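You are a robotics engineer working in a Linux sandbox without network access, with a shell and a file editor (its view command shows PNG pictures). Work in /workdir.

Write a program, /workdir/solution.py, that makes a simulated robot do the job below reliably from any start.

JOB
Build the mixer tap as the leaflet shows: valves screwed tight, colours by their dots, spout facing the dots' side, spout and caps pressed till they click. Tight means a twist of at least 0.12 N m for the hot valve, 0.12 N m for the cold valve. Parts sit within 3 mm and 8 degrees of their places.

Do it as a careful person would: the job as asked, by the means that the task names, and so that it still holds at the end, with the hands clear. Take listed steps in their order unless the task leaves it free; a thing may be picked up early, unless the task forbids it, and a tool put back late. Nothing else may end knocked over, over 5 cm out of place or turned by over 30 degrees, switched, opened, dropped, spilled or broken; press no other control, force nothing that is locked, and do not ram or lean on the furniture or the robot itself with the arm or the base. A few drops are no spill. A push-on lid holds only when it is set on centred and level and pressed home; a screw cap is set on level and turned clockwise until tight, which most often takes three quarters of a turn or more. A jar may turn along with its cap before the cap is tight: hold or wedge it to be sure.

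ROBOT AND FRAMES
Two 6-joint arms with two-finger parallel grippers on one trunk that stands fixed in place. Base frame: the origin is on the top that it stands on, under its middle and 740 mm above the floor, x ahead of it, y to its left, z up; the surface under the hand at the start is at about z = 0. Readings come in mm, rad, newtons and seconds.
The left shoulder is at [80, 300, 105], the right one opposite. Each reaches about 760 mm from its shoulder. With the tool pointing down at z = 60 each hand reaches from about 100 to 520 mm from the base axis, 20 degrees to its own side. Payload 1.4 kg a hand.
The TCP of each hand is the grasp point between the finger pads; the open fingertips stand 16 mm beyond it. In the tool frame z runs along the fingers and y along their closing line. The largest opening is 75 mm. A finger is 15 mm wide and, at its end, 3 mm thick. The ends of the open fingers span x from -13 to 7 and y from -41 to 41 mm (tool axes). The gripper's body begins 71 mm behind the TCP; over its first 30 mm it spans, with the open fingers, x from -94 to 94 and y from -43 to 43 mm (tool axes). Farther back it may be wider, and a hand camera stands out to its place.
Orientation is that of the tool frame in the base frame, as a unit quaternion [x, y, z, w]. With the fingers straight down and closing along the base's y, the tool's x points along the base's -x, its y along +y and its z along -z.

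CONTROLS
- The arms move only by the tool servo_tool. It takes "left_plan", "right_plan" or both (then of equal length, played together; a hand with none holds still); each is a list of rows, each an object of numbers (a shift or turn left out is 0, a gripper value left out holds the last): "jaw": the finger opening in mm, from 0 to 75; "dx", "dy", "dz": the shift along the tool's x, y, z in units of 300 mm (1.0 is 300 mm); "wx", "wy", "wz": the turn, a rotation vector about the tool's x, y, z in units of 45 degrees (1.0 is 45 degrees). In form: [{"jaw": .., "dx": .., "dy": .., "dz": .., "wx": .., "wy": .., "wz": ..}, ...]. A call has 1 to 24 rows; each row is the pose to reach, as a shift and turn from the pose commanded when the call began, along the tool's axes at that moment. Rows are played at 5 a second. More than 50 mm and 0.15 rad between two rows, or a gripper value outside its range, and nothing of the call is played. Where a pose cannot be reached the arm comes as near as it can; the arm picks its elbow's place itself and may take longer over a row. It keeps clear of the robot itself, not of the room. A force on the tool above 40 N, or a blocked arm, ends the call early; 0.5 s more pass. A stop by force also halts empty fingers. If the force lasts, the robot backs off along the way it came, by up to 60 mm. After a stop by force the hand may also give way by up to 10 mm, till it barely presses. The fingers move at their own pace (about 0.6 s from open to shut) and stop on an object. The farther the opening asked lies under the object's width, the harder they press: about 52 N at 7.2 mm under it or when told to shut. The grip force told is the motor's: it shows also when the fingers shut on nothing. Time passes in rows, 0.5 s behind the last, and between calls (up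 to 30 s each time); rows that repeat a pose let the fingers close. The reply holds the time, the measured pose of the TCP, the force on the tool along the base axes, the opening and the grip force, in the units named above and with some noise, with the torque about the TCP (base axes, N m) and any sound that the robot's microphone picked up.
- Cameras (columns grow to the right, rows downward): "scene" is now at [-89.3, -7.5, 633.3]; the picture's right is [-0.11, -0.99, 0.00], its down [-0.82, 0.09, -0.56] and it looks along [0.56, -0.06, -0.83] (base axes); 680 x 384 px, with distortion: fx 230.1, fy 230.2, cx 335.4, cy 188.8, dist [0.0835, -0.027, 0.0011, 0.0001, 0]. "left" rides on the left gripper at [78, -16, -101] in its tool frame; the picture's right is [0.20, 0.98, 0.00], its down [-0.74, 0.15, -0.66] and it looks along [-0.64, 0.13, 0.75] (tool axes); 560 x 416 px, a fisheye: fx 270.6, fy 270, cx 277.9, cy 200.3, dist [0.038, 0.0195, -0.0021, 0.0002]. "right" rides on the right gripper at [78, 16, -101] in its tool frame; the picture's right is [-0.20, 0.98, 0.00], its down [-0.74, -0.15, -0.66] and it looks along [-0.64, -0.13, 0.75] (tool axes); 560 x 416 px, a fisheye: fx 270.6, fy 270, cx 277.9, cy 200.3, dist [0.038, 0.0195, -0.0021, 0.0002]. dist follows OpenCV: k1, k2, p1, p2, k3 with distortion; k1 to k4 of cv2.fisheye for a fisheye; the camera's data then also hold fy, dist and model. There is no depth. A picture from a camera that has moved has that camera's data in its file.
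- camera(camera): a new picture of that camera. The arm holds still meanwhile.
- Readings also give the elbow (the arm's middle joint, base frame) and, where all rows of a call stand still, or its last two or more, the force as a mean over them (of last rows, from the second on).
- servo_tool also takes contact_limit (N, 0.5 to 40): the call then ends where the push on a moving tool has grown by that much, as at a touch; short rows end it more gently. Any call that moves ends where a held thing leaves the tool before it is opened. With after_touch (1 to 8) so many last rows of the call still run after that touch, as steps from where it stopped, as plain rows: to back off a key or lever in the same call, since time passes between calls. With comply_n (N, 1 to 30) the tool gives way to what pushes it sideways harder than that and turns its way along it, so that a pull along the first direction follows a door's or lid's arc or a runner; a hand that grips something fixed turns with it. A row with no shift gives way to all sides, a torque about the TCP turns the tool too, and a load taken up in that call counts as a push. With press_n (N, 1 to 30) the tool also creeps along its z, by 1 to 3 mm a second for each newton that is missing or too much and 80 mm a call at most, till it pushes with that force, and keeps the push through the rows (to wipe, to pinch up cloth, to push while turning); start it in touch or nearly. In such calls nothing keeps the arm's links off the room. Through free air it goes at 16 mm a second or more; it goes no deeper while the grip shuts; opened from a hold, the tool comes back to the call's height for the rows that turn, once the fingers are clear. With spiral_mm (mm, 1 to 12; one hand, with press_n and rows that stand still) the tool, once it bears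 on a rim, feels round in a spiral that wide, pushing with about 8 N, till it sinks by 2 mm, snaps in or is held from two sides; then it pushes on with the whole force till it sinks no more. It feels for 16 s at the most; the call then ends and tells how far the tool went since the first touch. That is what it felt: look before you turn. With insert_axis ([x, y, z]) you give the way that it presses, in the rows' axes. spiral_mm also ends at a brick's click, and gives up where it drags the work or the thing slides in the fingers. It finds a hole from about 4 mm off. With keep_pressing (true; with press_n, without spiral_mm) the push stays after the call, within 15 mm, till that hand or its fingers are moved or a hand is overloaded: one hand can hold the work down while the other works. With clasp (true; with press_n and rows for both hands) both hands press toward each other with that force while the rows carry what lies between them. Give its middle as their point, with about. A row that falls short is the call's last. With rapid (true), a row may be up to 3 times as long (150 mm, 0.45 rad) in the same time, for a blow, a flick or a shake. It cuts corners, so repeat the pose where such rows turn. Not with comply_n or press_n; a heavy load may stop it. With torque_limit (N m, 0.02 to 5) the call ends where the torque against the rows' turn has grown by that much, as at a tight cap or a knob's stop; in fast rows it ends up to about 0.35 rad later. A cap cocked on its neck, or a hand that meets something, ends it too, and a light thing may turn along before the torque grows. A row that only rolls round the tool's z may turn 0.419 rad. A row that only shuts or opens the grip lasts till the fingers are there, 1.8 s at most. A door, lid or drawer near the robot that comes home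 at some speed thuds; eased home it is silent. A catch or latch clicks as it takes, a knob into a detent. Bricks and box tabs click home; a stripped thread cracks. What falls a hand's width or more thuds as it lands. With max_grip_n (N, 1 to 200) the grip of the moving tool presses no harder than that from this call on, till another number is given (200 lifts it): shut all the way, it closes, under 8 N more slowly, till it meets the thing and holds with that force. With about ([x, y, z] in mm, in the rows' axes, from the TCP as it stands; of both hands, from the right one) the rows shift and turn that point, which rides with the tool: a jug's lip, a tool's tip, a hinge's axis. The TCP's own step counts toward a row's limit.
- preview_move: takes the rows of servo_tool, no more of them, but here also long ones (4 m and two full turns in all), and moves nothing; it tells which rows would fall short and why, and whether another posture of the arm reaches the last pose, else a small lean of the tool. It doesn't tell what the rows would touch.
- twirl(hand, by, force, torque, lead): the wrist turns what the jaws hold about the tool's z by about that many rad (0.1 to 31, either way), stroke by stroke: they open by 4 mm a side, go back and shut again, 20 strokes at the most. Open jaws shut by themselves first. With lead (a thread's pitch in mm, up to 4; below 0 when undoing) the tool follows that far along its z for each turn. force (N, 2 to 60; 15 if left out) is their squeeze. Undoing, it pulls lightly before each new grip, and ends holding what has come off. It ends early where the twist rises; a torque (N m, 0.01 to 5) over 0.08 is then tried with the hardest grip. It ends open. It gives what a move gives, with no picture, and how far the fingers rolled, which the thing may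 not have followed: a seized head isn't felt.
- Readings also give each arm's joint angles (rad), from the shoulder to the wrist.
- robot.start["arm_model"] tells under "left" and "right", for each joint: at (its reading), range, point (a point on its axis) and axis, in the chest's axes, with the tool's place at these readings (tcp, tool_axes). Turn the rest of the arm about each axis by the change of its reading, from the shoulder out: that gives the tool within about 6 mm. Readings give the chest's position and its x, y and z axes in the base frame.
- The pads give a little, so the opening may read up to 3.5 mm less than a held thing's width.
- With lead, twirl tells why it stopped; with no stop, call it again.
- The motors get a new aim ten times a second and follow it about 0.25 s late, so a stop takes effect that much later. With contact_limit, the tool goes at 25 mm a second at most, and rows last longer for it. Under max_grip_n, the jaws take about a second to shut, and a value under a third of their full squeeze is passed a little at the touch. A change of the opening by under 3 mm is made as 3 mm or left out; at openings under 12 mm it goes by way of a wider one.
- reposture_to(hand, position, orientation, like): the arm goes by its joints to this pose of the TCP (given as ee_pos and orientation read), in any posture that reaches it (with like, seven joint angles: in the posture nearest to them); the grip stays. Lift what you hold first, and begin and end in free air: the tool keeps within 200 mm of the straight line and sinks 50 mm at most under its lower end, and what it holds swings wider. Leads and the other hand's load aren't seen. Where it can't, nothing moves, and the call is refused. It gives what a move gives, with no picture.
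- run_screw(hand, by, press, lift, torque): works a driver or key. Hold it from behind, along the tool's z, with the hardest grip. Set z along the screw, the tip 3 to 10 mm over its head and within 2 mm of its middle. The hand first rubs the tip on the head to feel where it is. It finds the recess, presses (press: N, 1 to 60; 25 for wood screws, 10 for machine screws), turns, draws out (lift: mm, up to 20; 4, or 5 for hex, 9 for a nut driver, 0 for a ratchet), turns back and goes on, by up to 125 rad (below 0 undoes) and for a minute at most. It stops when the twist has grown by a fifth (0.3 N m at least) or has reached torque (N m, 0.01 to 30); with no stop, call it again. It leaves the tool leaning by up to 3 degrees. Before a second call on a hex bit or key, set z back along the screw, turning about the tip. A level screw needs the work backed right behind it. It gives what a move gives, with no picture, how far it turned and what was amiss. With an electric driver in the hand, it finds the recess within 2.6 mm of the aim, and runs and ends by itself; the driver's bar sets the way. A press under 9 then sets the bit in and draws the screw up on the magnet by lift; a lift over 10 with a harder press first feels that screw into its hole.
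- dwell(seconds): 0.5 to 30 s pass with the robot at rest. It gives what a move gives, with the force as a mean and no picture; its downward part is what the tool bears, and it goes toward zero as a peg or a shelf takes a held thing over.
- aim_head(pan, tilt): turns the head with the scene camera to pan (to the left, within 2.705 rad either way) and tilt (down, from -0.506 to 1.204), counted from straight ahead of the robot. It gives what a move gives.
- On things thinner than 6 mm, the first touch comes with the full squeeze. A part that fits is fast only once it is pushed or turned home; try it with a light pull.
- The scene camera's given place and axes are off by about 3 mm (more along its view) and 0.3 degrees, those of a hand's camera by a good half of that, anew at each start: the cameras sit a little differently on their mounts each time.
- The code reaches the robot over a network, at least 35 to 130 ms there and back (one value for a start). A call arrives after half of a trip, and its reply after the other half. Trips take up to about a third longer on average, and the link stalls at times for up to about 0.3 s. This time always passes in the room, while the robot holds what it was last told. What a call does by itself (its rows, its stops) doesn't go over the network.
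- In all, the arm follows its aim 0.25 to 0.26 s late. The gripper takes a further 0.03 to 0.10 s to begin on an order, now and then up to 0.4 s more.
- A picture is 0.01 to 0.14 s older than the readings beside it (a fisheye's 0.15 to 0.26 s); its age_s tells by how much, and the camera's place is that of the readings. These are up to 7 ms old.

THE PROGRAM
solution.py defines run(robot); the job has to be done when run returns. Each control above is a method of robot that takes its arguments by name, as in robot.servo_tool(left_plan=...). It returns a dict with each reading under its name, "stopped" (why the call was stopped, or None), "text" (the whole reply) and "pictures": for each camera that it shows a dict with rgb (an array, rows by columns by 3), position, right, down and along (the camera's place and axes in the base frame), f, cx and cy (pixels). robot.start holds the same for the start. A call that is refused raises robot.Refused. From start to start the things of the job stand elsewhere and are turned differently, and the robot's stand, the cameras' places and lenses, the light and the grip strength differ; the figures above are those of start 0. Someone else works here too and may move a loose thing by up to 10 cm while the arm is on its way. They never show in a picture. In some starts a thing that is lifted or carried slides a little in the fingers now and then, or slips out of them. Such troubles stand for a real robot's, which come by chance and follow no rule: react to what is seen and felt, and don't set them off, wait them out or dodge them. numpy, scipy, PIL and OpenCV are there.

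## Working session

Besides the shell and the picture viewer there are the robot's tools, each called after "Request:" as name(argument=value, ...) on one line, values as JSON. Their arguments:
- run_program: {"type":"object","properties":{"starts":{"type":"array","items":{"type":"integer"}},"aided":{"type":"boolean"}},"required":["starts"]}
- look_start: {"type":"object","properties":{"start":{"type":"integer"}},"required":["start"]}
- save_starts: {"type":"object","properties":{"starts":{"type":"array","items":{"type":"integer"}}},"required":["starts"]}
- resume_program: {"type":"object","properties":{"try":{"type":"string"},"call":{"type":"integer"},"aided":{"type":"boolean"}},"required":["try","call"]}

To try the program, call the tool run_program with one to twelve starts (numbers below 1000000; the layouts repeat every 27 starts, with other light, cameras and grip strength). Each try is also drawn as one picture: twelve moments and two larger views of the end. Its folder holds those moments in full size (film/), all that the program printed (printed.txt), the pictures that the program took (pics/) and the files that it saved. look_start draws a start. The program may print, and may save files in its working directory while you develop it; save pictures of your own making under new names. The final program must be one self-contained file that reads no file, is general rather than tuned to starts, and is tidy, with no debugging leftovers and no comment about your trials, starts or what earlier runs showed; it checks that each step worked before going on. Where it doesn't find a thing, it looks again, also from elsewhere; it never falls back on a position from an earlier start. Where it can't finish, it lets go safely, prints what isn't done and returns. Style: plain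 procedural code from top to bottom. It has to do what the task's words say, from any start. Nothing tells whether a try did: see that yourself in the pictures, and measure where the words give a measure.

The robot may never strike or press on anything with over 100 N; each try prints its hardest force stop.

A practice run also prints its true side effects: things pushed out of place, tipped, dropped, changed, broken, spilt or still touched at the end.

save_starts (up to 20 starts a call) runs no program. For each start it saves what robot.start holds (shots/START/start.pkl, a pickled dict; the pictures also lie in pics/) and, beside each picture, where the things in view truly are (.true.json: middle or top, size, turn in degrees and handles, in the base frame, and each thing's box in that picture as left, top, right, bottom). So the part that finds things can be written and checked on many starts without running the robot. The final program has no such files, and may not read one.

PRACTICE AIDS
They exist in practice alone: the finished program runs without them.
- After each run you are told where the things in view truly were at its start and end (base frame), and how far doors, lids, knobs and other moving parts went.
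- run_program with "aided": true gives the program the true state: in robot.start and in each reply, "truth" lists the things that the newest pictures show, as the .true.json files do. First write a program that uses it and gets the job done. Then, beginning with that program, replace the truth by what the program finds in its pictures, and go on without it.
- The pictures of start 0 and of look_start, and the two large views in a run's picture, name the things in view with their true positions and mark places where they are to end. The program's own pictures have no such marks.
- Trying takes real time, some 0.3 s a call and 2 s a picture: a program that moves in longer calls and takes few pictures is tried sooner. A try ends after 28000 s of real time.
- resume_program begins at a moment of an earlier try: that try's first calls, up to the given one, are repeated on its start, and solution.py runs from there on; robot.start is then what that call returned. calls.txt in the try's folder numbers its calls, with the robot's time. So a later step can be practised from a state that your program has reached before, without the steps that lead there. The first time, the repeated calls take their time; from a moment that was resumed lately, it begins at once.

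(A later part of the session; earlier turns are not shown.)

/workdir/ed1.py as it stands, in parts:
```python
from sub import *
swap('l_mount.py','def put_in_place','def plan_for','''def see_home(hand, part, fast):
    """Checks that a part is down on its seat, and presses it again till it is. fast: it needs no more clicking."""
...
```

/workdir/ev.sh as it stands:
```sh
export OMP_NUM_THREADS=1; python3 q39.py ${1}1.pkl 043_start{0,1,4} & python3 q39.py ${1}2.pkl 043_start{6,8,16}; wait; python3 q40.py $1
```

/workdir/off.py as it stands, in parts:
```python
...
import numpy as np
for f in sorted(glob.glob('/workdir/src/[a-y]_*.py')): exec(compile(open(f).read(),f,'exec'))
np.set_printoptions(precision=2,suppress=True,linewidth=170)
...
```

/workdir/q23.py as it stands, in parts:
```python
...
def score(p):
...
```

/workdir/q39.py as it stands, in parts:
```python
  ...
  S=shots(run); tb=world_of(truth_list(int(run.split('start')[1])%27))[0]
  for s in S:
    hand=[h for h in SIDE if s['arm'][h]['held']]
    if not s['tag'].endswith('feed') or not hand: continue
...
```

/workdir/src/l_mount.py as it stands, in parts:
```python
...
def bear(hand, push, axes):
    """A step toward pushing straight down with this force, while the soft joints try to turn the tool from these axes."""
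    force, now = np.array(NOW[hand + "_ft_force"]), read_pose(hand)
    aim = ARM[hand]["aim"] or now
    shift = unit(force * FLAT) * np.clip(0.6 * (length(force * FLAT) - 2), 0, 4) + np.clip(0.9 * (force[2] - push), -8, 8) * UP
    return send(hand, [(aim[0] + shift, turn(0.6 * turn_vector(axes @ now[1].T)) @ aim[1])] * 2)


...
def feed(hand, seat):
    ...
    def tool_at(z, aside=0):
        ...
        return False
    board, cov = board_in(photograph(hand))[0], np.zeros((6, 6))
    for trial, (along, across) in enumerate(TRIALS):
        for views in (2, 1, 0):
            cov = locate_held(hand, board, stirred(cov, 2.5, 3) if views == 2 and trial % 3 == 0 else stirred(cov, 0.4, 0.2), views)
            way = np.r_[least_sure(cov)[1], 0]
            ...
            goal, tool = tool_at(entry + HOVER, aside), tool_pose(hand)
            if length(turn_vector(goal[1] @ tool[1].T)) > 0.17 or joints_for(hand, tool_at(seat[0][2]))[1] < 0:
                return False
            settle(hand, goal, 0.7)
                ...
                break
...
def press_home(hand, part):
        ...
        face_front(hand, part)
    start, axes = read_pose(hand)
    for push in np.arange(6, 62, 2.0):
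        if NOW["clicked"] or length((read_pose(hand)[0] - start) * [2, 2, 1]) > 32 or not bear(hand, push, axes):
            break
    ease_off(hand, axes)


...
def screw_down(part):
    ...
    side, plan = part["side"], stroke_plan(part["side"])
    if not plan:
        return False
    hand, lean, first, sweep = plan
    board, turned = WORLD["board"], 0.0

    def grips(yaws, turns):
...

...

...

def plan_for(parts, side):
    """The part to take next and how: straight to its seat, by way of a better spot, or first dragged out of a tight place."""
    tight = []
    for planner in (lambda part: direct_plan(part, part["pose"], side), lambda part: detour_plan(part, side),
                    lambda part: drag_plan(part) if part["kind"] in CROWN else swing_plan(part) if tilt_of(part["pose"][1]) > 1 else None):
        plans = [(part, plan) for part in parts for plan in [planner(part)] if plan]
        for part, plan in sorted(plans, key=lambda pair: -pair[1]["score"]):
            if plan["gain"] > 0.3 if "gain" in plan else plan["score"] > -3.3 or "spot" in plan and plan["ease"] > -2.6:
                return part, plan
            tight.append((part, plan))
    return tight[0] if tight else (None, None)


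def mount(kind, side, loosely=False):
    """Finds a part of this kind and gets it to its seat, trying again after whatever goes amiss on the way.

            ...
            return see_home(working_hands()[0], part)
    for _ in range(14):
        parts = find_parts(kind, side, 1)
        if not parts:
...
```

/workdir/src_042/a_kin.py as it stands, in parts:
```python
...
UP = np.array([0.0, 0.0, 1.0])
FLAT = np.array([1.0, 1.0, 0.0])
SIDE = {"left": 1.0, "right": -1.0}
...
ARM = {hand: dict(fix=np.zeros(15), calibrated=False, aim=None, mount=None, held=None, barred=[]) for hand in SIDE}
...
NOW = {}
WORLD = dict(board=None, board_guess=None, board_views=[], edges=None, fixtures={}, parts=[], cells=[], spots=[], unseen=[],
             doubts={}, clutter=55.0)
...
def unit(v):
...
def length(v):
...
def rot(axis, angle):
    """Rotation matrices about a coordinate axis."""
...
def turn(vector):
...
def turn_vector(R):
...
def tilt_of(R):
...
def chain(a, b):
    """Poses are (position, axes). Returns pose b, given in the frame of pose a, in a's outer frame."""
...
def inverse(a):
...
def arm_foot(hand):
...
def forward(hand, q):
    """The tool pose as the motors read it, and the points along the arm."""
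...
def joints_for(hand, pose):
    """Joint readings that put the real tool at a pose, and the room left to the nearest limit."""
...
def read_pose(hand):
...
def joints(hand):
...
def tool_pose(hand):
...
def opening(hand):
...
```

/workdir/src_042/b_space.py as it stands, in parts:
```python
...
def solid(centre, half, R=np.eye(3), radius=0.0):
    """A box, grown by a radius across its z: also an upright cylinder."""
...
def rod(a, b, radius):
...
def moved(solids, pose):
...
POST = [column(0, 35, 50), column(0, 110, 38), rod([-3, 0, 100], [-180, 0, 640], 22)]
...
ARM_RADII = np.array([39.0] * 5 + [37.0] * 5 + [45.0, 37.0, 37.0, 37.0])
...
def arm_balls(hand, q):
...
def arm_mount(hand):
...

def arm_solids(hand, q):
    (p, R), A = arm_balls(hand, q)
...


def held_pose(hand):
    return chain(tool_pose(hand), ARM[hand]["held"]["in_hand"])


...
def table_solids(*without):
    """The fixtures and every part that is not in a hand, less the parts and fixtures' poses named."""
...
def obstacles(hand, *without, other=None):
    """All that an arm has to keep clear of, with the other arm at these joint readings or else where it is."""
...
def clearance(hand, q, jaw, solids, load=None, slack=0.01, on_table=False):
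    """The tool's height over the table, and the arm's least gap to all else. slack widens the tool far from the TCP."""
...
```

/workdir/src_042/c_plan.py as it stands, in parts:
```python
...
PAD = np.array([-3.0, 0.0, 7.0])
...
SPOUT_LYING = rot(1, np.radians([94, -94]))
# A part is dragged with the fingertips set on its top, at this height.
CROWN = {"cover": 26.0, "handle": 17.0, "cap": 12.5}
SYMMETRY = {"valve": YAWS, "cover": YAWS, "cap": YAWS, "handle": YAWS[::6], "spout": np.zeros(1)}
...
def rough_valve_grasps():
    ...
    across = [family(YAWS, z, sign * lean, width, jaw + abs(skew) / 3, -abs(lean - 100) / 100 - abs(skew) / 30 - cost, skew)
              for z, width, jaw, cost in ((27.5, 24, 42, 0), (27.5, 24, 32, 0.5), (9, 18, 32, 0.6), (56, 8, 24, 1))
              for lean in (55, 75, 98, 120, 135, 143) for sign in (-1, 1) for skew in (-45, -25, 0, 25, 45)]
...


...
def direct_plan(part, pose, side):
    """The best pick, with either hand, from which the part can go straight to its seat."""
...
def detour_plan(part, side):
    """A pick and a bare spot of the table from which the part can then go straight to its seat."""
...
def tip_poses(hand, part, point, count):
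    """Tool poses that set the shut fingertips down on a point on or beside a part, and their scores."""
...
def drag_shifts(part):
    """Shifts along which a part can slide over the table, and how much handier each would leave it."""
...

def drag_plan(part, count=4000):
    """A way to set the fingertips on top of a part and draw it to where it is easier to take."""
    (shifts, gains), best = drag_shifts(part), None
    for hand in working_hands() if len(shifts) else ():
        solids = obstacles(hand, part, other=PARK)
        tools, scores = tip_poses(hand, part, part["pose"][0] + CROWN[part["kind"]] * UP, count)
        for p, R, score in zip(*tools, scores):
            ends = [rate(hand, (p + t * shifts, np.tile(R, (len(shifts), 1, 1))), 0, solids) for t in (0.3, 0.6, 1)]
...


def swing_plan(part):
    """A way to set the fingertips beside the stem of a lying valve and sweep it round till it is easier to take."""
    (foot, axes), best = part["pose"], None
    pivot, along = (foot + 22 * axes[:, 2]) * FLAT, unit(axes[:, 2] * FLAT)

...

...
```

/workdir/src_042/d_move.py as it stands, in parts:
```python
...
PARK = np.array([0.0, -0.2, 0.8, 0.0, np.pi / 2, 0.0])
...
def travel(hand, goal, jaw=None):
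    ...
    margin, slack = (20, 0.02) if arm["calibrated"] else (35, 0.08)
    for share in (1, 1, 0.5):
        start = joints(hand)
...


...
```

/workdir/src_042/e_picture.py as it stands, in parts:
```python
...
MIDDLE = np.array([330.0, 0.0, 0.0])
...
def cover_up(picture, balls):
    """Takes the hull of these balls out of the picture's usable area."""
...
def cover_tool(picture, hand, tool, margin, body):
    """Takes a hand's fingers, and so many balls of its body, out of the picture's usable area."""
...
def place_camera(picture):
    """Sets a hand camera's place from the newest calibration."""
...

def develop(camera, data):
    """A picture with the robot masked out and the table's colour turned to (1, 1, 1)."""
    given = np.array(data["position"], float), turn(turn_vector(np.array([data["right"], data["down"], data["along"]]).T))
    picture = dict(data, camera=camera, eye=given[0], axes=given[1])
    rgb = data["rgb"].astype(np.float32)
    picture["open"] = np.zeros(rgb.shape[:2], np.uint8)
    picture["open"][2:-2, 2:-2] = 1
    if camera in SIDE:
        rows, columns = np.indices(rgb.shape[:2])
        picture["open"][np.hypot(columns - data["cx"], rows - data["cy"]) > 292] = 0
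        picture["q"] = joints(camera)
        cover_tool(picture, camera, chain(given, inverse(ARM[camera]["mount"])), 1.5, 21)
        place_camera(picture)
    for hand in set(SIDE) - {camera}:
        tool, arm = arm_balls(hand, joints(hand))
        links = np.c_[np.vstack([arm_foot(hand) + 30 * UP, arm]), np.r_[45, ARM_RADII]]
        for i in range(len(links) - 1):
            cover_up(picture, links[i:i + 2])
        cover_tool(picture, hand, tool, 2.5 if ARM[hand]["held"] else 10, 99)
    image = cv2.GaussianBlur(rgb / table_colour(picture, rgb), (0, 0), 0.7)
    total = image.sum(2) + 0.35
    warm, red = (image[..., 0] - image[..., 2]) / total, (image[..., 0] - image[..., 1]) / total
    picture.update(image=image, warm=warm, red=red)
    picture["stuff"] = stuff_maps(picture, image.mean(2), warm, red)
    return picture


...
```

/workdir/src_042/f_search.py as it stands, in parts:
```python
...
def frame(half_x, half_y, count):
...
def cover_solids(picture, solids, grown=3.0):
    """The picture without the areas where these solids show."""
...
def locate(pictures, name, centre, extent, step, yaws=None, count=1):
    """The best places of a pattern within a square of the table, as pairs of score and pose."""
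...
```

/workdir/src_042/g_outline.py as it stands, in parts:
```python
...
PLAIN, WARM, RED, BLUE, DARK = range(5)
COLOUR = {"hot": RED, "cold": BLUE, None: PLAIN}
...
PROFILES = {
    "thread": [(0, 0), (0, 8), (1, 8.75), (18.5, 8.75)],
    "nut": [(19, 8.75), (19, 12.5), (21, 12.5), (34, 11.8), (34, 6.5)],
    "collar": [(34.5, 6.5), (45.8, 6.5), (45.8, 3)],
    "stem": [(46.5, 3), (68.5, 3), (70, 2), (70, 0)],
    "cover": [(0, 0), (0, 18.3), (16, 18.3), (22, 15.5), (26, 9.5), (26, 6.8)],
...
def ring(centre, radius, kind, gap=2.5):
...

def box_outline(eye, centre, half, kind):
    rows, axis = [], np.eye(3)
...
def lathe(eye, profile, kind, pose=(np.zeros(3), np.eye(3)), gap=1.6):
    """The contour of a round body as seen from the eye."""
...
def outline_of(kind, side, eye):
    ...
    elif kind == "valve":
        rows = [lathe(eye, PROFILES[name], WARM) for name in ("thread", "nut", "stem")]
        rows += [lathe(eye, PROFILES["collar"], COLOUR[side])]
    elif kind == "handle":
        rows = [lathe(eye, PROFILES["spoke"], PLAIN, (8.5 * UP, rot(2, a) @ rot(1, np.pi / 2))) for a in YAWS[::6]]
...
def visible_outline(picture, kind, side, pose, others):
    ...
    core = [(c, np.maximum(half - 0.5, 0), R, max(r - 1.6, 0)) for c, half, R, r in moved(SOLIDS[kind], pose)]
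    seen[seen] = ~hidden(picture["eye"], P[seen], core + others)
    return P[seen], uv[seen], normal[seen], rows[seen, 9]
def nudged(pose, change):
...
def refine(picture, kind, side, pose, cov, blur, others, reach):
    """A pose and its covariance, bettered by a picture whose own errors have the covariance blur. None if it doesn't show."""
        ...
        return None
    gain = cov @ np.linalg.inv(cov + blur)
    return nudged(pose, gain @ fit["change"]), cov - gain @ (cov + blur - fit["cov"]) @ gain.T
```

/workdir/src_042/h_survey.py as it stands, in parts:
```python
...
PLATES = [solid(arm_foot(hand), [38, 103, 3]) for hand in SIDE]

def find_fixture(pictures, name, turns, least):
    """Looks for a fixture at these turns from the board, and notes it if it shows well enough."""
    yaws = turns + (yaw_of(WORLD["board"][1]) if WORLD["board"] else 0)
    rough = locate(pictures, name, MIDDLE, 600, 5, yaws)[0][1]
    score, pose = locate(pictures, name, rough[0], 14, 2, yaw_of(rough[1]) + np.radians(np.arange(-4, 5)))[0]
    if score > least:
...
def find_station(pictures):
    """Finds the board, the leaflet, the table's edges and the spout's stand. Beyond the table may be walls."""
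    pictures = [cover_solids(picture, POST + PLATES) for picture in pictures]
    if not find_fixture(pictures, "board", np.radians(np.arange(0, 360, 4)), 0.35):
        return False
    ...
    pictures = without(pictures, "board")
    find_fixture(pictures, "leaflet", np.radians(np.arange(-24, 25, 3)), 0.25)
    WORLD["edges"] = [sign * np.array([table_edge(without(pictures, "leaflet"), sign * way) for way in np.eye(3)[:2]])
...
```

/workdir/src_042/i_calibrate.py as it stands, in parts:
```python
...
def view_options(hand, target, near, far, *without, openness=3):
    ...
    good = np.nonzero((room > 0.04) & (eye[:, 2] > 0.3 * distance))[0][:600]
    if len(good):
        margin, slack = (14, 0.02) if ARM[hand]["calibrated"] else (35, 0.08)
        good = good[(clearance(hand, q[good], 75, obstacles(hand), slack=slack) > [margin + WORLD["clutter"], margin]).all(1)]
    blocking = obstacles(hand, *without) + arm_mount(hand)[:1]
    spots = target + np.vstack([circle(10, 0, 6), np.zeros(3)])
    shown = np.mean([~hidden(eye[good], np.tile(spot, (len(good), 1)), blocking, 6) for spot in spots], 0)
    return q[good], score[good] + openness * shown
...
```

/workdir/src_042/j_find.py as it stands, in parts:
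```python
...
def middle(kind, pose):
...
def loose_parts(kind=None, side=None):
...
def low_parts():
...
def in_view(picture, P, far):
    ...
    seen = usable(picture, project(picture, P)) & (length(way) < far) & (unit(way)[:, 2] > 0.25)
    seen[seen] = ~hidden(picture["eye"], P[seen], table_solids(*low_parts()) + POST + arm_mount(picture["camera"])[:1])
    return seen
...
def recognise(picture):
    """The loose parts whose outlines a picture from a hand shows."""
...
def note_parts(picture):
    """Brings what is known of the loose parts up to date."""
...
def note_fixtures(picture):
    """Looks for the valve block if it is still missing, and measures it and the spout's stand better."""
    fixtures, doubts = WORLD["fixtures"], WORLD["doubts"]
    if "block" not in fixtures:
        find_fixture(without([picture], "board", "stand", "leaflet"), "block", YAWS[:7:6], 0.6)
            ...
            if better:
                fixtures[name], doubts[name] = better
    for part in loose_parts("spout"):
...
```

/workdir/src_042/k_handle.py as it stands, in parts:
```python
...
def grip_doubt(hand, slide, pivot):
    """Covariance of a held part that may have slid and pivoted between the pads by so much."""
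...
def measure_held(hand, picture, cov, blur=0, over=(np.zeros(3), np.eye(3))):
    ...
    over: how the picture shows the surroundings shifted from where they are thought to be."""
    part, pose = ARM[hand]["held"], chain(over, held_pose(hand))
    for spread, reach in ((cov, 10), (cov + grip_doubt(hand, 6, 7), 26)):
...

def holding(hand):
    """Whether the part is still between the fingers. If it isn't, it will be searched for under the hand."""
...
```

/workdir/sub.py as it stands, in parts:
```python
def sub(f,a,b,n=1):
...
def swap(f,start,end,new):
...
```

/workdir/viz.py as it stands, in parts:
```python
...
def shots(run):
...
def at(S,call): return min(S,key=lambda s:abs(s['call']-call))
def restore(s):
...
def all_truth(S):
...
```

```bash
cd /workdir; python3 - <<'EOF'
s=open('q39.py').read()
s=s.replace("  for s in S:\n","""  V=[np.array(t['centre'])*FLAT-tb[1][:,0]*75*np.sign((t['centre']-tb[0])@tb[1][:,0]) for t in all_truth(S[len(S)//3:]) if t['tilt']==0 and (t['name'][-5:],t['centre'][2]) in (('valve',77),('cover',75),('ndle',97),('x cap',113)) and abs((t['centre']-tb[0])@tb[1][:,1])<5]
  print(run,(np.mean(V,0)-tb[0])@tb[1],len(V)); tb=(np.mean(V,0),tb[1])
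  for s in S:
""",1)
open('q39.py','w').write(s)
EOF
bash ev.sh evA
cat > ed.py <<'EOF'
from sub import *
swap('b_space.py','def arm_solids(','def held_pose(','''def hand_solids(hand):
    """The gripper's body and fingers, in the tool frame."""
    return [solid([-46, 0, -122], [54, 60, 74])] + [
        solid([5 - wide, sign * (opening(hand) / 2 + thick), z], [wide, thick, high]) for sign in (-1, 1)
        for wide, thick, z, high in ((12, 2, 8, 8), (21, 4, -9, 9), (40, 10, -33, 15))]


def arm_solids(hand, q):
    tool, A = arm_balls(hand, q)
    camera = rod([0, 0, -115], [104, -17 * SIDE[hand], -105], 22)
    return ([rod(A[0], A[4], 40), rod(A[5], A[10], 42), rod(A[10], A[13], 45)] + moved(hand_solids(hand) + [camera], tool)
            + [solid(a, [0, 0, 40], radius=40) for a in A[[4, 5, 10, 13]]])


''')
swap('e_picture.py','def develop(','    image = cv2','''def develop(camera, data):
    """A picture with the table's colour turned to (1, 1, 1), and the robot masked out or listed as solids in the way."""
    given = np.array(data["position"], float), turn(turn_vector(np.array([data["right"], data["down"], data["along"]]).T))
    picture = dict(data, camera=camera, eye=given[0], axes=given[1], solids=[])
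    rgb = data["rgb"].astype(np.float32)
    picture["open"] = np.zeros(rgb.shape[:2], np.uint8)
    picture["open"][2:-2, 2:-2] = 1
    if camera in SIDE:
        rows, columns = np.indices(rgb.shape[:2])
        picture["open"][np.hypot(columns - data["cx"], rows - data["cy"]) > 292] = 0
        picture["q"] = joints(camera)
        if ARM[camera]["held"]:
            picture["solids"] = moved(hand_solids(camera), tool_pose(camera))
        else:
            cover_tool(picture, camera, chain(given, inverse(ARM[camera]["mount"])), 1.5, 21)
        place_camera(picture)
    for hand in set(SIDE) - {camera}:
        if ARM[hand]["held"]:
            picture["solids"] += arm_solids(hand, joints(hand))
            continue
        tool, arm = arm_balls(hand, joints(hand))
        links = np.c_[np.vstack([arm_foot(hand) + 30 * UP, arm]), np.r_[45, ARM_RADII]]
        for i in range(len(links) - 1):
            cover_up(picture, links[i:i + 2])
        cover_tool(picture, hand, tool, 10, 99)
''')
sub('g_outline.py','P[seen], core + others)','P[seen], core + others + picture["solids"])')
sub('j_find.py','table_solids(*low_parts()) + POST + arm_mount(picture["camera"])[:1])','table_solids(*low_parts()) + POST + arm_mount(picture["camera"])[:1] + picture["solids"])')
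sub('g_outline.py','''    "thread": [(0, 0), (0, 8), (1, 8.75), (18.5, 8.75)],
''','''    "foot": [(0, 0), (0, 7.4), (1.8, 8.75)],
    "seal": [(2, 8.9), (5.2, 8.9)],
    "thread": [(5.5, 8.75), (18.5, 8.75)],
''')
sub('g_outline.py','''        rows = [lathe(eye, PROFILES[name], WARM) for name in ("thread", "nut", "stem")]
        rows += [lathe(eye, PROFILES["collar"], COLOUR[side])]
''','''        rows = [lathe(eye, PROFILES[name], WARM) for name in ("foot", "thread", "nut", "stem")]
        rows += [lathe(eye, PROFILES[name], COLOUR[side]) for name in ("seal", "collar")]
        rows += [border(eye, z, r, way, COLOUR[side]) for z, r, way in ((2, 8.9, -1), (5.2, 8.9, 1), (34, 6.5, -1))]
''')
sub('g_outline.py','def box_outline(','''def border(eye, z, radius, way, kind):
    """Where a colour ends round a cylinder, upward or downward, on the side that faces the eye."""
    rows = ring(z * UP, radius, kind, 1.6)
    rows = rows[(unit(eye - rows[:, :3]) * rows[:, 6:9]).sum(1) > 0.25]
    rows[:, 6:9] = way * UP
    return rows


def box_outline(''')
EOF
python3 ed.py; bash ev.sh evB | grep ^ev;  python3 q37.py 043_start1:245,248,264,283 043_start8:145,235,252,273
```

```text
043_start0 [-0.58 -2.24  0.  ] 6
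043_start1 [-0.11 -2.01  0.  ] 6
043_start4 [ 0. -2.  0.] 1
043_start6 [-0.58 -2.24  0.  ] 6
043_start8 [-0.1  -1.77  0.  ] 3
043_start16 [ 0.17 -2.    0.  ] 6
evA valve own 59 share [0.42 0.53] supp [16. 43.] err 56 [1.2 2. ] tilt err [1.4 3.3]
evA valve oth 32 share [0.42 0.58] supp [10. 26.] err 29 [1.2 3.3] tilt err [ 1.8 12.1]
evA cover own 29 share [0.74 0.8 ] supp [69. 79.] err 29 [1.  1.4] tilt err [0.5 1. ]
evA handle own 31 share [0.56 0.62] supp [74. 88.] err 31 [1.  1.4] tilt err [0.8 1.7]
evA handle oth 23 share [0.6  0.68] supp [31. 53.] err 23 [1.1 1.5] tilt err [1.2 2.8]
evA cap own 27 share [0.53 0.88] supp [11. 20.] err 26 [1.2 2. ] tilt err [0.6 1.8]
evA cap oth 21 share [0.   0.93] supp [ 0. 18.] err 14 [1.  2.6] tilt err [1.2 2.5]
evA spout own 34 share [0.47 0.64] supp [ 53. 107.] err 25 [1.4 2. ] tilt err [0.8 2. ]
evA spout oth 33 share [0.53 0.65] supp [61. 91.] err 33 [2.4 3.6] tilt err [1. 2.]
evB valve own 59 share [0.45 0.55] supp [31. 59.] err 56 [0.8 1.6] tilt err [1.2 3.1]
evB valve oth 32 share [0.42 0.5 ] supp [39. 55.] err 31 [1.1 2.7] tilt err [1.4 7. ]
evB cover own 29 share [0.66 0.72] supp [79. 89.] err 29 [1.  1.4] tilt err [0.4 1.2]
evB handle own 31 share [0.55 0.62] supp [79. 96.] err 31 [0.9 1.4] tilt err [0.9 1.9]
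evB handle oth 23 share [0.58 0.66] supp [24. 58.] err 23 [0.9 1.5] tilt err [1.1 2. ]
evB cap own 27 share [0.39 0.76] supp [13. 23.] err 24 [1.1 1.8] tilt err [0.5 1.8]
evB cap oth 21 share [0.74 0.88] supp [19. 30.] err 16 [1.  2.5] tilt err [0.9 2.5]
evB spout own 34 share [0.45 0.64] supp [ 57. 110.] err 25 [1.4 1.8] tilt err [0.9 1.8]
evB spout oth 33 share [0.52 0.63] supp [ 71. 107.] err 33 [2.5 3.9] tilt err [1.  2.3]
```

View /workdir/v/a.png

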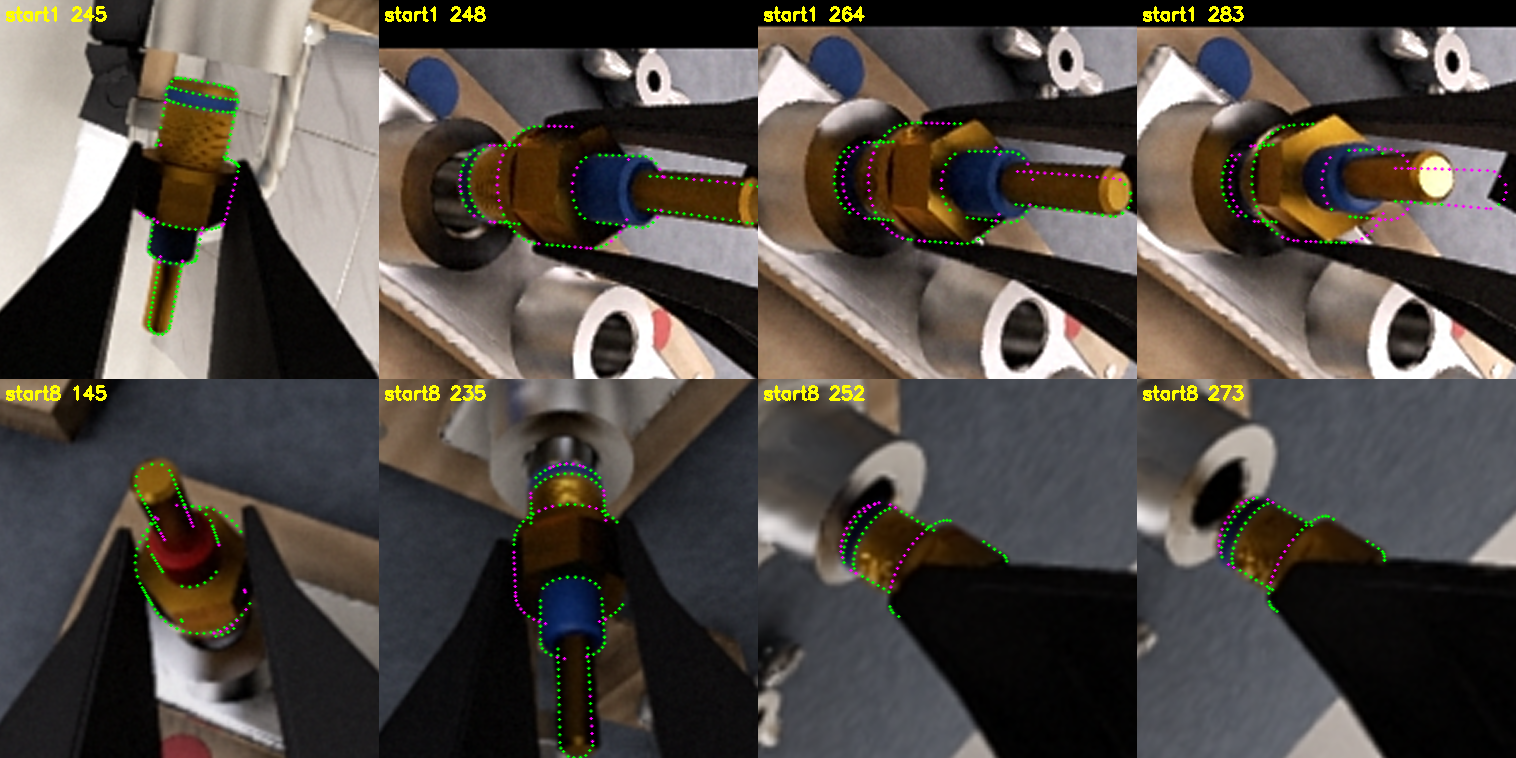

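```bash
cd /workdir; export OMP_NUM_THREADS=1; python3 q36.py 043_start1 | cut -c8-130 > o1.txt & python3 q36.py 043_start8 | cut -c8-130 > o2.txt; wait; cat o1.txt o2.txt | awk 'NR%2==0 || /true 1[0-9]/'
```

```text
133 own true 1 est 1 39/0.61 t1 | 24/0.52 t4 | 39/0.63 t2 | -9/0.33 t12 | 9/0.44 t15
151 own true 1 est 1 -2/0.34 t1 | -9/0.25 t6 | -3/0.33 t7 | -12/0.23 t16 | -17/0.14 t17
244 own true 0 est 1 50/0.69 t1 | 28/0.54 t5 | 48/0.69 t1 | -2/0.35 t14 | 3/0.38 t13
248 oth 0.1 true 0 est 1 11/0.43 t0 | -1/0.35 t4 | -0/0.36 t8 | -7/0.31 t13 | -5/0.32 t16
253 oth 0.1 true 2 est 1 10/0.42 t1 | -6/0.32 t6 | 4/0.39 t3 | -8/0.31 t16 | -1/0.35 t15
264 oth 0.1 true 4 est 1 2/0.38 t0 | -12/0.29 t9 | -0/0.36 t8 | -16/0.27 t17 | -3/0.34 t15
268 oth 0.0 true 4 est 1 7/0.43 t3 | -11/0.30 t9 | -3/0.36 t6 | -22/0.23 t16 | -13/0.27 t16
271 oth 0.1 true 4 est 1 5/0.40 t2 | -16/0.28 t10 | 2/0.38 t5 | -22/0.24 t16 | -4/0.34 t15
282 own true 17 est 1 -2/0.33 t1 | 7/0.46 t7 | -1/0.33 t8 | -6/0.30 t17 | -3/0.32 t16
283 oth 0.1 true 17 est 0 -11/0.30 t3 | -26/0.22 t8 | -7/0.32 t9 | -32/0.17 t14 | 14/0.47 t17
286 own true 19 est 2 6/0.43 t3 | 2/0.39 t4 | 6/0.44 t12 | -6/0.28 t14 | 18/0.57 t18
287 oth 0.0 true 19 est 8 -3/0.34 t11 | -15/0.26 t2 | 11/0.45 t18 | -22/0.23 t8 | 7/0.42 t25
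289 oth 0.1 true 19 est 8 14/0.47 t14 | -23/0.22 t0 | 27/0.54 t17 | -25/0.21 t9 | 30/0.58 t26
303 own true 17 est 5 6/0.45 t5 | 7/0.46 t9 | -5/0.33 t5 | 11/0.57 t18 | -11/0.25 t12
304 oth 0.1 true 17 est 5 30/0.54 t7 | 26/0.50 t14 | 11/0.43 t4 | 32/0.54 t21 | -0/0.36 t9
307 own true 18 est 4 17/0.55 t11 | 25/0.61 t13 | -7/0.31 t2 | 25/0.62 t19 | -21/0.16 t12
308 oth 0.1 true 18 est 5 25/0.50 t9 | 31/0.53 t14 | 16/0.45 t1 | 36/0.56 t20 | 2/0.37 t10
310 oth 0.6 true 18 est 4 -9/0.30 t2 | 28/0.55 t16 | -21/0.20 t4 | 41/0.63 t19 | -21/0.19 t12
312 oth 0.1 true 18 est 4 6/0.41 t9 | 16/0.46 t14 | -8/0.29 t3 | 23/0.52 t19 | -14/0.25 t10
315 own true 13 est 1 6/0.70 t2 | 9/0.92 t9 | -0/0.37 t7 | -1/0.36 t17 | -3/0.26 t15
316 oth 0.1 true 13 est 1 6/0.40 t6 | 13/0.44 t13 | -2/0.35 t4 | 18/0.47 t14 | -17/0.22 t15
328 own true 0 est 3 4/0.56 t3 | 1/0.45 t9 | 3/0.58 t7 | 2/0.48 t17 | 2/0.48 t15
144 own true 1 est 1 14/0.48 t0 | 4/0.39 t9 | 11/0.47 t4 | -11/0.28 t15 | 4/0.40 t15
157 own true 6 est 0 9/0.43 t1 | 7/0.41 t8 | 4/0.40 t5 | -1/0.35 t16 | -1/0.35 t14
175 own true 0 est 0 13/0.47 t0 | 12/0.46 t6 | 4/0.39 t6 | -10/0.27 t15 | 9/0.43 t13
235 own true 2 est 0 17/0.46 t3 | -5/0.32 t8 | 20/0.48 t5 | 0/0.35 t16 | -3/0.35 t12
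240 oth 0.9 true 2 est 1 12/0.51 t2 | -8/0.27 t6 | 1/0.36 t9 | -12/0.23 t14 | -6/0.29 t15
252 oth 0.9 true 2 est 1 14/0.53 t3 | -3/0.33 t7 | 7/0.44 t7 | -6/0.31 t12 | -4/0.30 t15
256 oth 0.9 true 2 est 1 17/0.55 t2 | 3/0.40 t6 | 9/0.46 t6 | -6/0.31 t13 | -4/0.31 t15
269 oth 0.9 true 2 est 0 16/0.54 t2 | 2/0.39 t6 | 9/0.46 t6 | -8/0.28 t14 | -5/0.30 t15
273 oth 0.9 true 3 est 0 17/0.55 t2 | 6/0.43 t5 | 11/0.48 t6 | -2/0.35 t13 | -5/0.30 t15
288 oth 0.8 true 0 est 1 7/0.61 t2 | 9/0.72 t9 | 7/0.59 t6 | 6/0.57 t16 | 7/0.59 t12
```

```bash
cd /workdir; cat > ed.py <<'EOF'
from sub import *
swap('g_outline.py','''    gain = cov @ np.linalg.inv(cov + blur)''',None,'''    gain = cov @ np.linalg.inv(cov + blur)
    return dict(fit, pose=nudged(pose, gain @ fit["change"]), cov=cov - gain @ (cov + blur - fit["cov"]) @ gain.T)


''')
sub('j_find.py','fixtures[name], doubts[name] = better','fixtures[name], doubts[name] = better["pose"], better["cov"]')
swap('k_handle.py','''    part, pose = ARM[hand]["held"], chain(over''','def holding(','''    part, tool = ARM[hand]["held"], chain(over, tool_pose(hand))

    def attempt(pivot, slack, reach):
        spin = rot(1, np.radians(pivot))
        start = chain(chain(tool, (PAD - spin @ PAD, spin)), part["in_hand"])
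        return refine(picture, part["kind"], part["side"], start, cov + grip_doubt(hand, *slack), blur, table_solids(), reach)

    best = attempt(0, (0, 0), 10)
    others = [attempt(pivot, (1.5, 4), 10) for pivot in (-18, -9, 9, 18) if part["kind"] == "valve"]
    best = max([fit for fit in [best] + others if fit], key=lambda fit: fit["merit"] + 6 * (fit is best), default=None)
    if not best and (picture["camera"] == hand or part["kind"] == "spout"):
        best = attempt(0, (6, 7), 26)
    if best:
        part["in_hand"] = chain(inverse(tool), best["pose"])
    return best and best["cov"]


''')
# block near the board, sought till confirmed
sub('h_survey.py','''    rough = locate(pictures, name, MIDDLE, 600, 5, yaws)[0][1]
''','''    rough = locate(pictures, name, WORLD["board"][0] if WORLD["board"] else MIDDLE, extent, 5, yaws)[0][1]
''')
sub('h_survey.py','def find_fixture(pictures, name, turns, least):','def find_fixture(pictures, name, turns, least, extent=340):')
sub('h_survey.py','''"""Looks for a fixture at these turns from the board, and notes it if it shows well enough."""''','''"""Looks for a fixture at these turns from the board and within extent of it, and notes it if it shows well enough."""''')
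sub('h_survey.py','''    pictures = [cover_solids(picture, POST + PLATES) for picture in pictures]
    if not find_fixture(pictures, "board", np.radians(np.arange(0, 360, 4)), 0.35):''','''    pictures, WORLD["board"] = [cover_solids(picture, POST + PLATES) for picture in pictures], None
    if not find_fixture(pictures, "board", np.radians(np.arange(0, 360, 4)), 0.35, 600):''')
sub('h_survey.py','np.radians(np.arange(-24, 25, 3)), 0.25)','np.radians(np.arange(-24, 25, 3)), 0.25, 500)')
sub('j_find.py','''    if "block" not in fixtures:''','''    if "block" not in doubts:''')
sub('j_find.py','"""Looks for the valve block if it is still missing,','"""Looks for the valve block till it has been measured once,')
# wider margins where there is room
sub('d_move.py','for share in (1, 1, 0.5):','for share in (1.8, 1, 1, 0.5):')
sub('i_calibrate.py','''    if len(good):
        margin, slack = (14, 0.02) if ARM[hand]["calibrated"] else (35, 0.08)
        good = good[(clearance(hand, q[good], 75, obstacles(hand), slack=slack) > [margin + WORLD["clutter"], margin]).all(1)]
''','''    if len(good):
        margin, slack = (14, 0.02) if ARM[hand]["calibrated"] else (35, 0.08)
        gaps = clearance(hand, q[good], 75, obstacles(hand), slack=slack)
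        score[good] += np.minimum(gaps[:, 1], 40) / 25
        good = good[(gaps > [margin + WORLD["clutter"], margin]).all(1)]
''')
sub('c_plan.py','(9, 18, 32, 0.6), (56','(9, 18, 32, 0.6), (9, 18, 25, 0.8), (56')
sub('c_plan.py','''# A part is dragged with the fingertips set on its top, at this height.
CROWN = {"cover": 26.0, "handle": 17.0, "cap": 12.5}''','''# A part is dragged with the fingertips set on its top: so far along its axis, and so far above that.
CROWN = {"valve": (27.5, 11.5), "cover": (26, 0), "handle": (17, 0), "cap": (12.5, 0)}''')
sub('c_plan.py','''        tools, scores = tip_poses(hand, part, part["pose"][0] + CROWN[part["kind"]] * UP, count)
''','''        tools, scores = tip_poses(hand, part, part["pose"][0] + along * part["pose"][1][:, 2] + above * UP, count)
''')
sub('c_plan.py','''    (shifts, gains), best = drag_shifts(part), None
''','''    (shifts, gains), (along, above), best = drag_shifts(part), CROWN[part["kind"]], None
''')
swap('l_mount.py','def plan_for(','def mount(','''def plan_for(parts, side):
    """The part to take next and how: straight to its seat, by way of a better spot, or first dragged out of a tight place."""
    tight = []
    for planner in (direct_plan, detour_plan, swing_plan, drag_plan):
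        plans = [(part, plan) for part in parts for plan in [planner(part, side)] if plan]
        for part, plan in sorted(plans, key=lambda pair: -pair[1]["score"]):
            if plan["gain"] > 0.3 if "gain" in plan else plan["score"] > -3.3 or "spot" in plan and plan["ease"] > -2.6:
                return part, plan
            tight.append((part, plan))
    return tight[0] if tight else (None, None)


''')
sub('l_mount.py','''    for planner in (direct_plan, detour_plan, swing_plan, drag_plan):
        plans = [(part, plan) for part in parts for plan in [planner(part, side)] if plan]
''','''    for planner in (lambda part: direct_plan(part, part["pose"], side), lambda part: detour_plan(part, side), swing_plan, drag_plan):
        movable = [part for part in parts if planner not in (swing_plan, drag_plan) or part["kind"] != "spout"
                   and (tilt_of(part["pose"][1]) > 1 if part["kind"] == "valve" else planner is drag_plan)]
        plans = [(part, plan) for part in movable for plan in [planner(part)] if plan]
''')
sub('l_mount.py','''    for _ in range(14):
        parts = find_parts''','''    for _ in range(20):
        parts = find_parts''')
sub('l_mount.py','''        if not plan:
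            return False
        hand, part["lay"]''','''        if not plan:
            for part in parts:
                part["range"] = 0 if part.get("in_stand") else 999
            continue
        hand, part["lay"]''')
sub('l_mount.py','''    shift = unit(force * FLAT) * np.clip(0.6 * (length(force * FLAT) - 2), 0, 4)''','''    shift = unit(force * FLAT) * np.clip(0.7 * (length(force * FLAT) - 2), 0, 8)''')
sub('l_mount.py','''    start, axes = read_pose(hand)
    for push in np.arange(6, 62, 2.0):
        if NOW["clicked"] or length((read_pose(hand)[0] - start) * [2, 2, 1]) > 32 or not bear(hand, push, axes):
            break
''','''    (start, axes), push = read_pose(hand), 6.0
    for _ in range(45):
        if NOW["clicked"] or length((read_pose(hand)[0] - start) * [2, 2, 1]) > 32 or not bear(hand, push, axes):
            break
        push += 2 if length(NOW[hand + "_ft_force"] * FLAT) < 7 else 0.3
''')
sub('l_mount.py','''            if length(turn_vector(goal[1] @ tool[1].T)) > 0.17 or joints_for(hand, tool_at(seat[0][2]))[1] < 0:
''','''            q, room = joints_for(hand, tool_at(seat[0][2]))
            if length(turn_vector(goal[1] @ tool[1].T)) > 0.17 or room < 0 or clearance(hand, q, opening(hand), table_solids()).min() < -3:
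''')
EOF
python3 ed.py; python3 q35.py; cat > q41.py <<'EOF'
# detection of loose valves
from viz import *
n=0;sh=[];bad=0
for run in sys.argv[1:]:
  for s in shots(run):
    if s['camera']=='scene' or not s['tag'].endswith(('look_at','pick_up')) or s['call']>330 or any(s['arm'][h]['held'] for h in SIDE): continue
    pic=restore(s); T=[t for t in NOW['truth'] if t['name'].endswith('valve')]
    for p in recognise(pic):
        if p['kind']=='valve':
            e=min([length(middle('valve',p['pose'])-t['centre']) for t in T if t['name'].startswith(p['side'])],default=99); n+=1; bad+=e>15; sh.append(e)
print(n,bad,np.percentile(sh,[50,90]))
EOF
export OMP_NUM_THREADS=1; python3 q41.py 043_start{0,1,4,6,8,16} & (mv src src_new; cp -r src_042 src; true) ; wait; rm -rf src; mv src_new src
```

```text
{'board': (array([362.,   1.,   0.]), -180), 'leaflet': (array([ 420., -338.,    0.]), -174), 'wall': (array([ 368., -468.,    0.]), -179), 'wall 2': (array([1080.,   16.,    0.]), -89), 'wall 3': (array([-360.,  -10.,    0.]), 91), 'stand': (array([ 160., -149.,    0.]), -180), 'block': (array([609., -89.,  -0.]), 0)}
[ 585.58 -142.63   15.06] [ 619.09 -133.72   10.27] [ 0.96  0.25 -0.14] 0
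[ 585.58 -142.63   15.06] [[], []] None 4
[ 591.83 -139.39   15.06] [[], []] None 3
[ 586.96 -137.84   15.06] [[], []] None 4
[ 585.7  -142.77   15.06] [[], []] None 4
[ 579.74 -139.47   15.06] [[], [(np.float64(-1.9), np.float64(34.0))]] None 1
[ 586.9  -147.48   15.06] [[], [(np.float64(-1.3), np.float64(18.0)), (np.float64(-1.4), np.float64(18.0)), (np.float64(-1.5), np.float64(18.0)), (np.float64(-1.9), np.float64(24.0))]] None 1
81 0 [3.24 6.34]
```

```bash
cd /workdir; grep -c "def border" src/g_outline.py; sed -i "s#glob.glob('/workdir/src/\[a-y\]_\*.py')#glob.glob('/workdir/'+__import__('os').environ.get('SRC','src')+'/[a-y]_*.py')#" off.py; export OMP_NUM_THREADS=1; (python3 q41.py 043_start{0,1,4,6,8,16} | sed 's/^/new /') & SRC=src_042 python3 q41.py 043_start{0,1,4,6,8,16}; wait; cat > q35.py <<'EOF'
from viz import *
S=shots('043_start4'); pic=restore(at(S,234)); note_parts(pic)
part=loose_parts('valve','cold')[0]
for h in SIDE: NOW[h+'_ee_pos'],R=forward(h,PARK)[0]; NOW[h+'_orientation']=Rotation.from_matrix(R).as_quat()
for k in range(2):
    t=time.time(); p=plan_for([part],'cold')[1]; print(p and (p['hand'],p['score'],p['gain'],p['way'][-1],p['tool'][0],p['tool'][1][:,2]),time.time()-t)
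EOF
python3 q35.py
```

```text
1
81 0 [3.24 6.34]
new 80 0 [3.23 6.43]
('right', np.float64(6.589887498753902), np.float64(3.5102751676602977), array([-115.91,  -31.06,    0.  ]), array([ 607.3 , -133.32,   38.09]), array([ 0.31, -0.01, -0.95])) 6.449709415435791
('right', np.float64(6.604545270573016), np.float64(3.5102751676602977), array([-115.91,  -31.06,    0.  ]), array([ 606.1 , -134.52,   37.67]), array([ 0.4 , -0.08, -0.91])) 4.907820701599121
```

```bash
cd /workdir; cat > ed.py <<'EOF'
from sub import *
sub('l_mount.py','''        movable = [part for part in parts if planner not in (swing_plan, drag_plan) or part["kind"] != "spout"
                   and (tilt_of(part["pose"][1]) > 1 if part["kind"] == "valve" else planner is drag_plan)]
        plans = [(part, plan) for part in movable for''','''        plans = [(part, plan) for part in parts for''')
sub('c_plan.py','''    (shifts, gains), (along, above), best =''','''    if not (is_lying_valve(part) or part["kind"] in ("cover", "handle", "cap")):
        return None
    (shifts, gains), (along, above), best =''')
sub('c_plan.py','''    (foot, axes), best = part["pose"], None
''','''    if not is_lying_valve(part):
        return None
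    (foot, axes), best = part["pose"], None
''')
sub('c_plan.py','''def drag_plan(''','''def is_lying_valve(part):
    return part["kind"] == "valve" and tilt_of(part["pose"][1]) > 1


def drag_plan(''')
EOF
python3 ed.py; ./mk.sh
```

```text
(no output)
```

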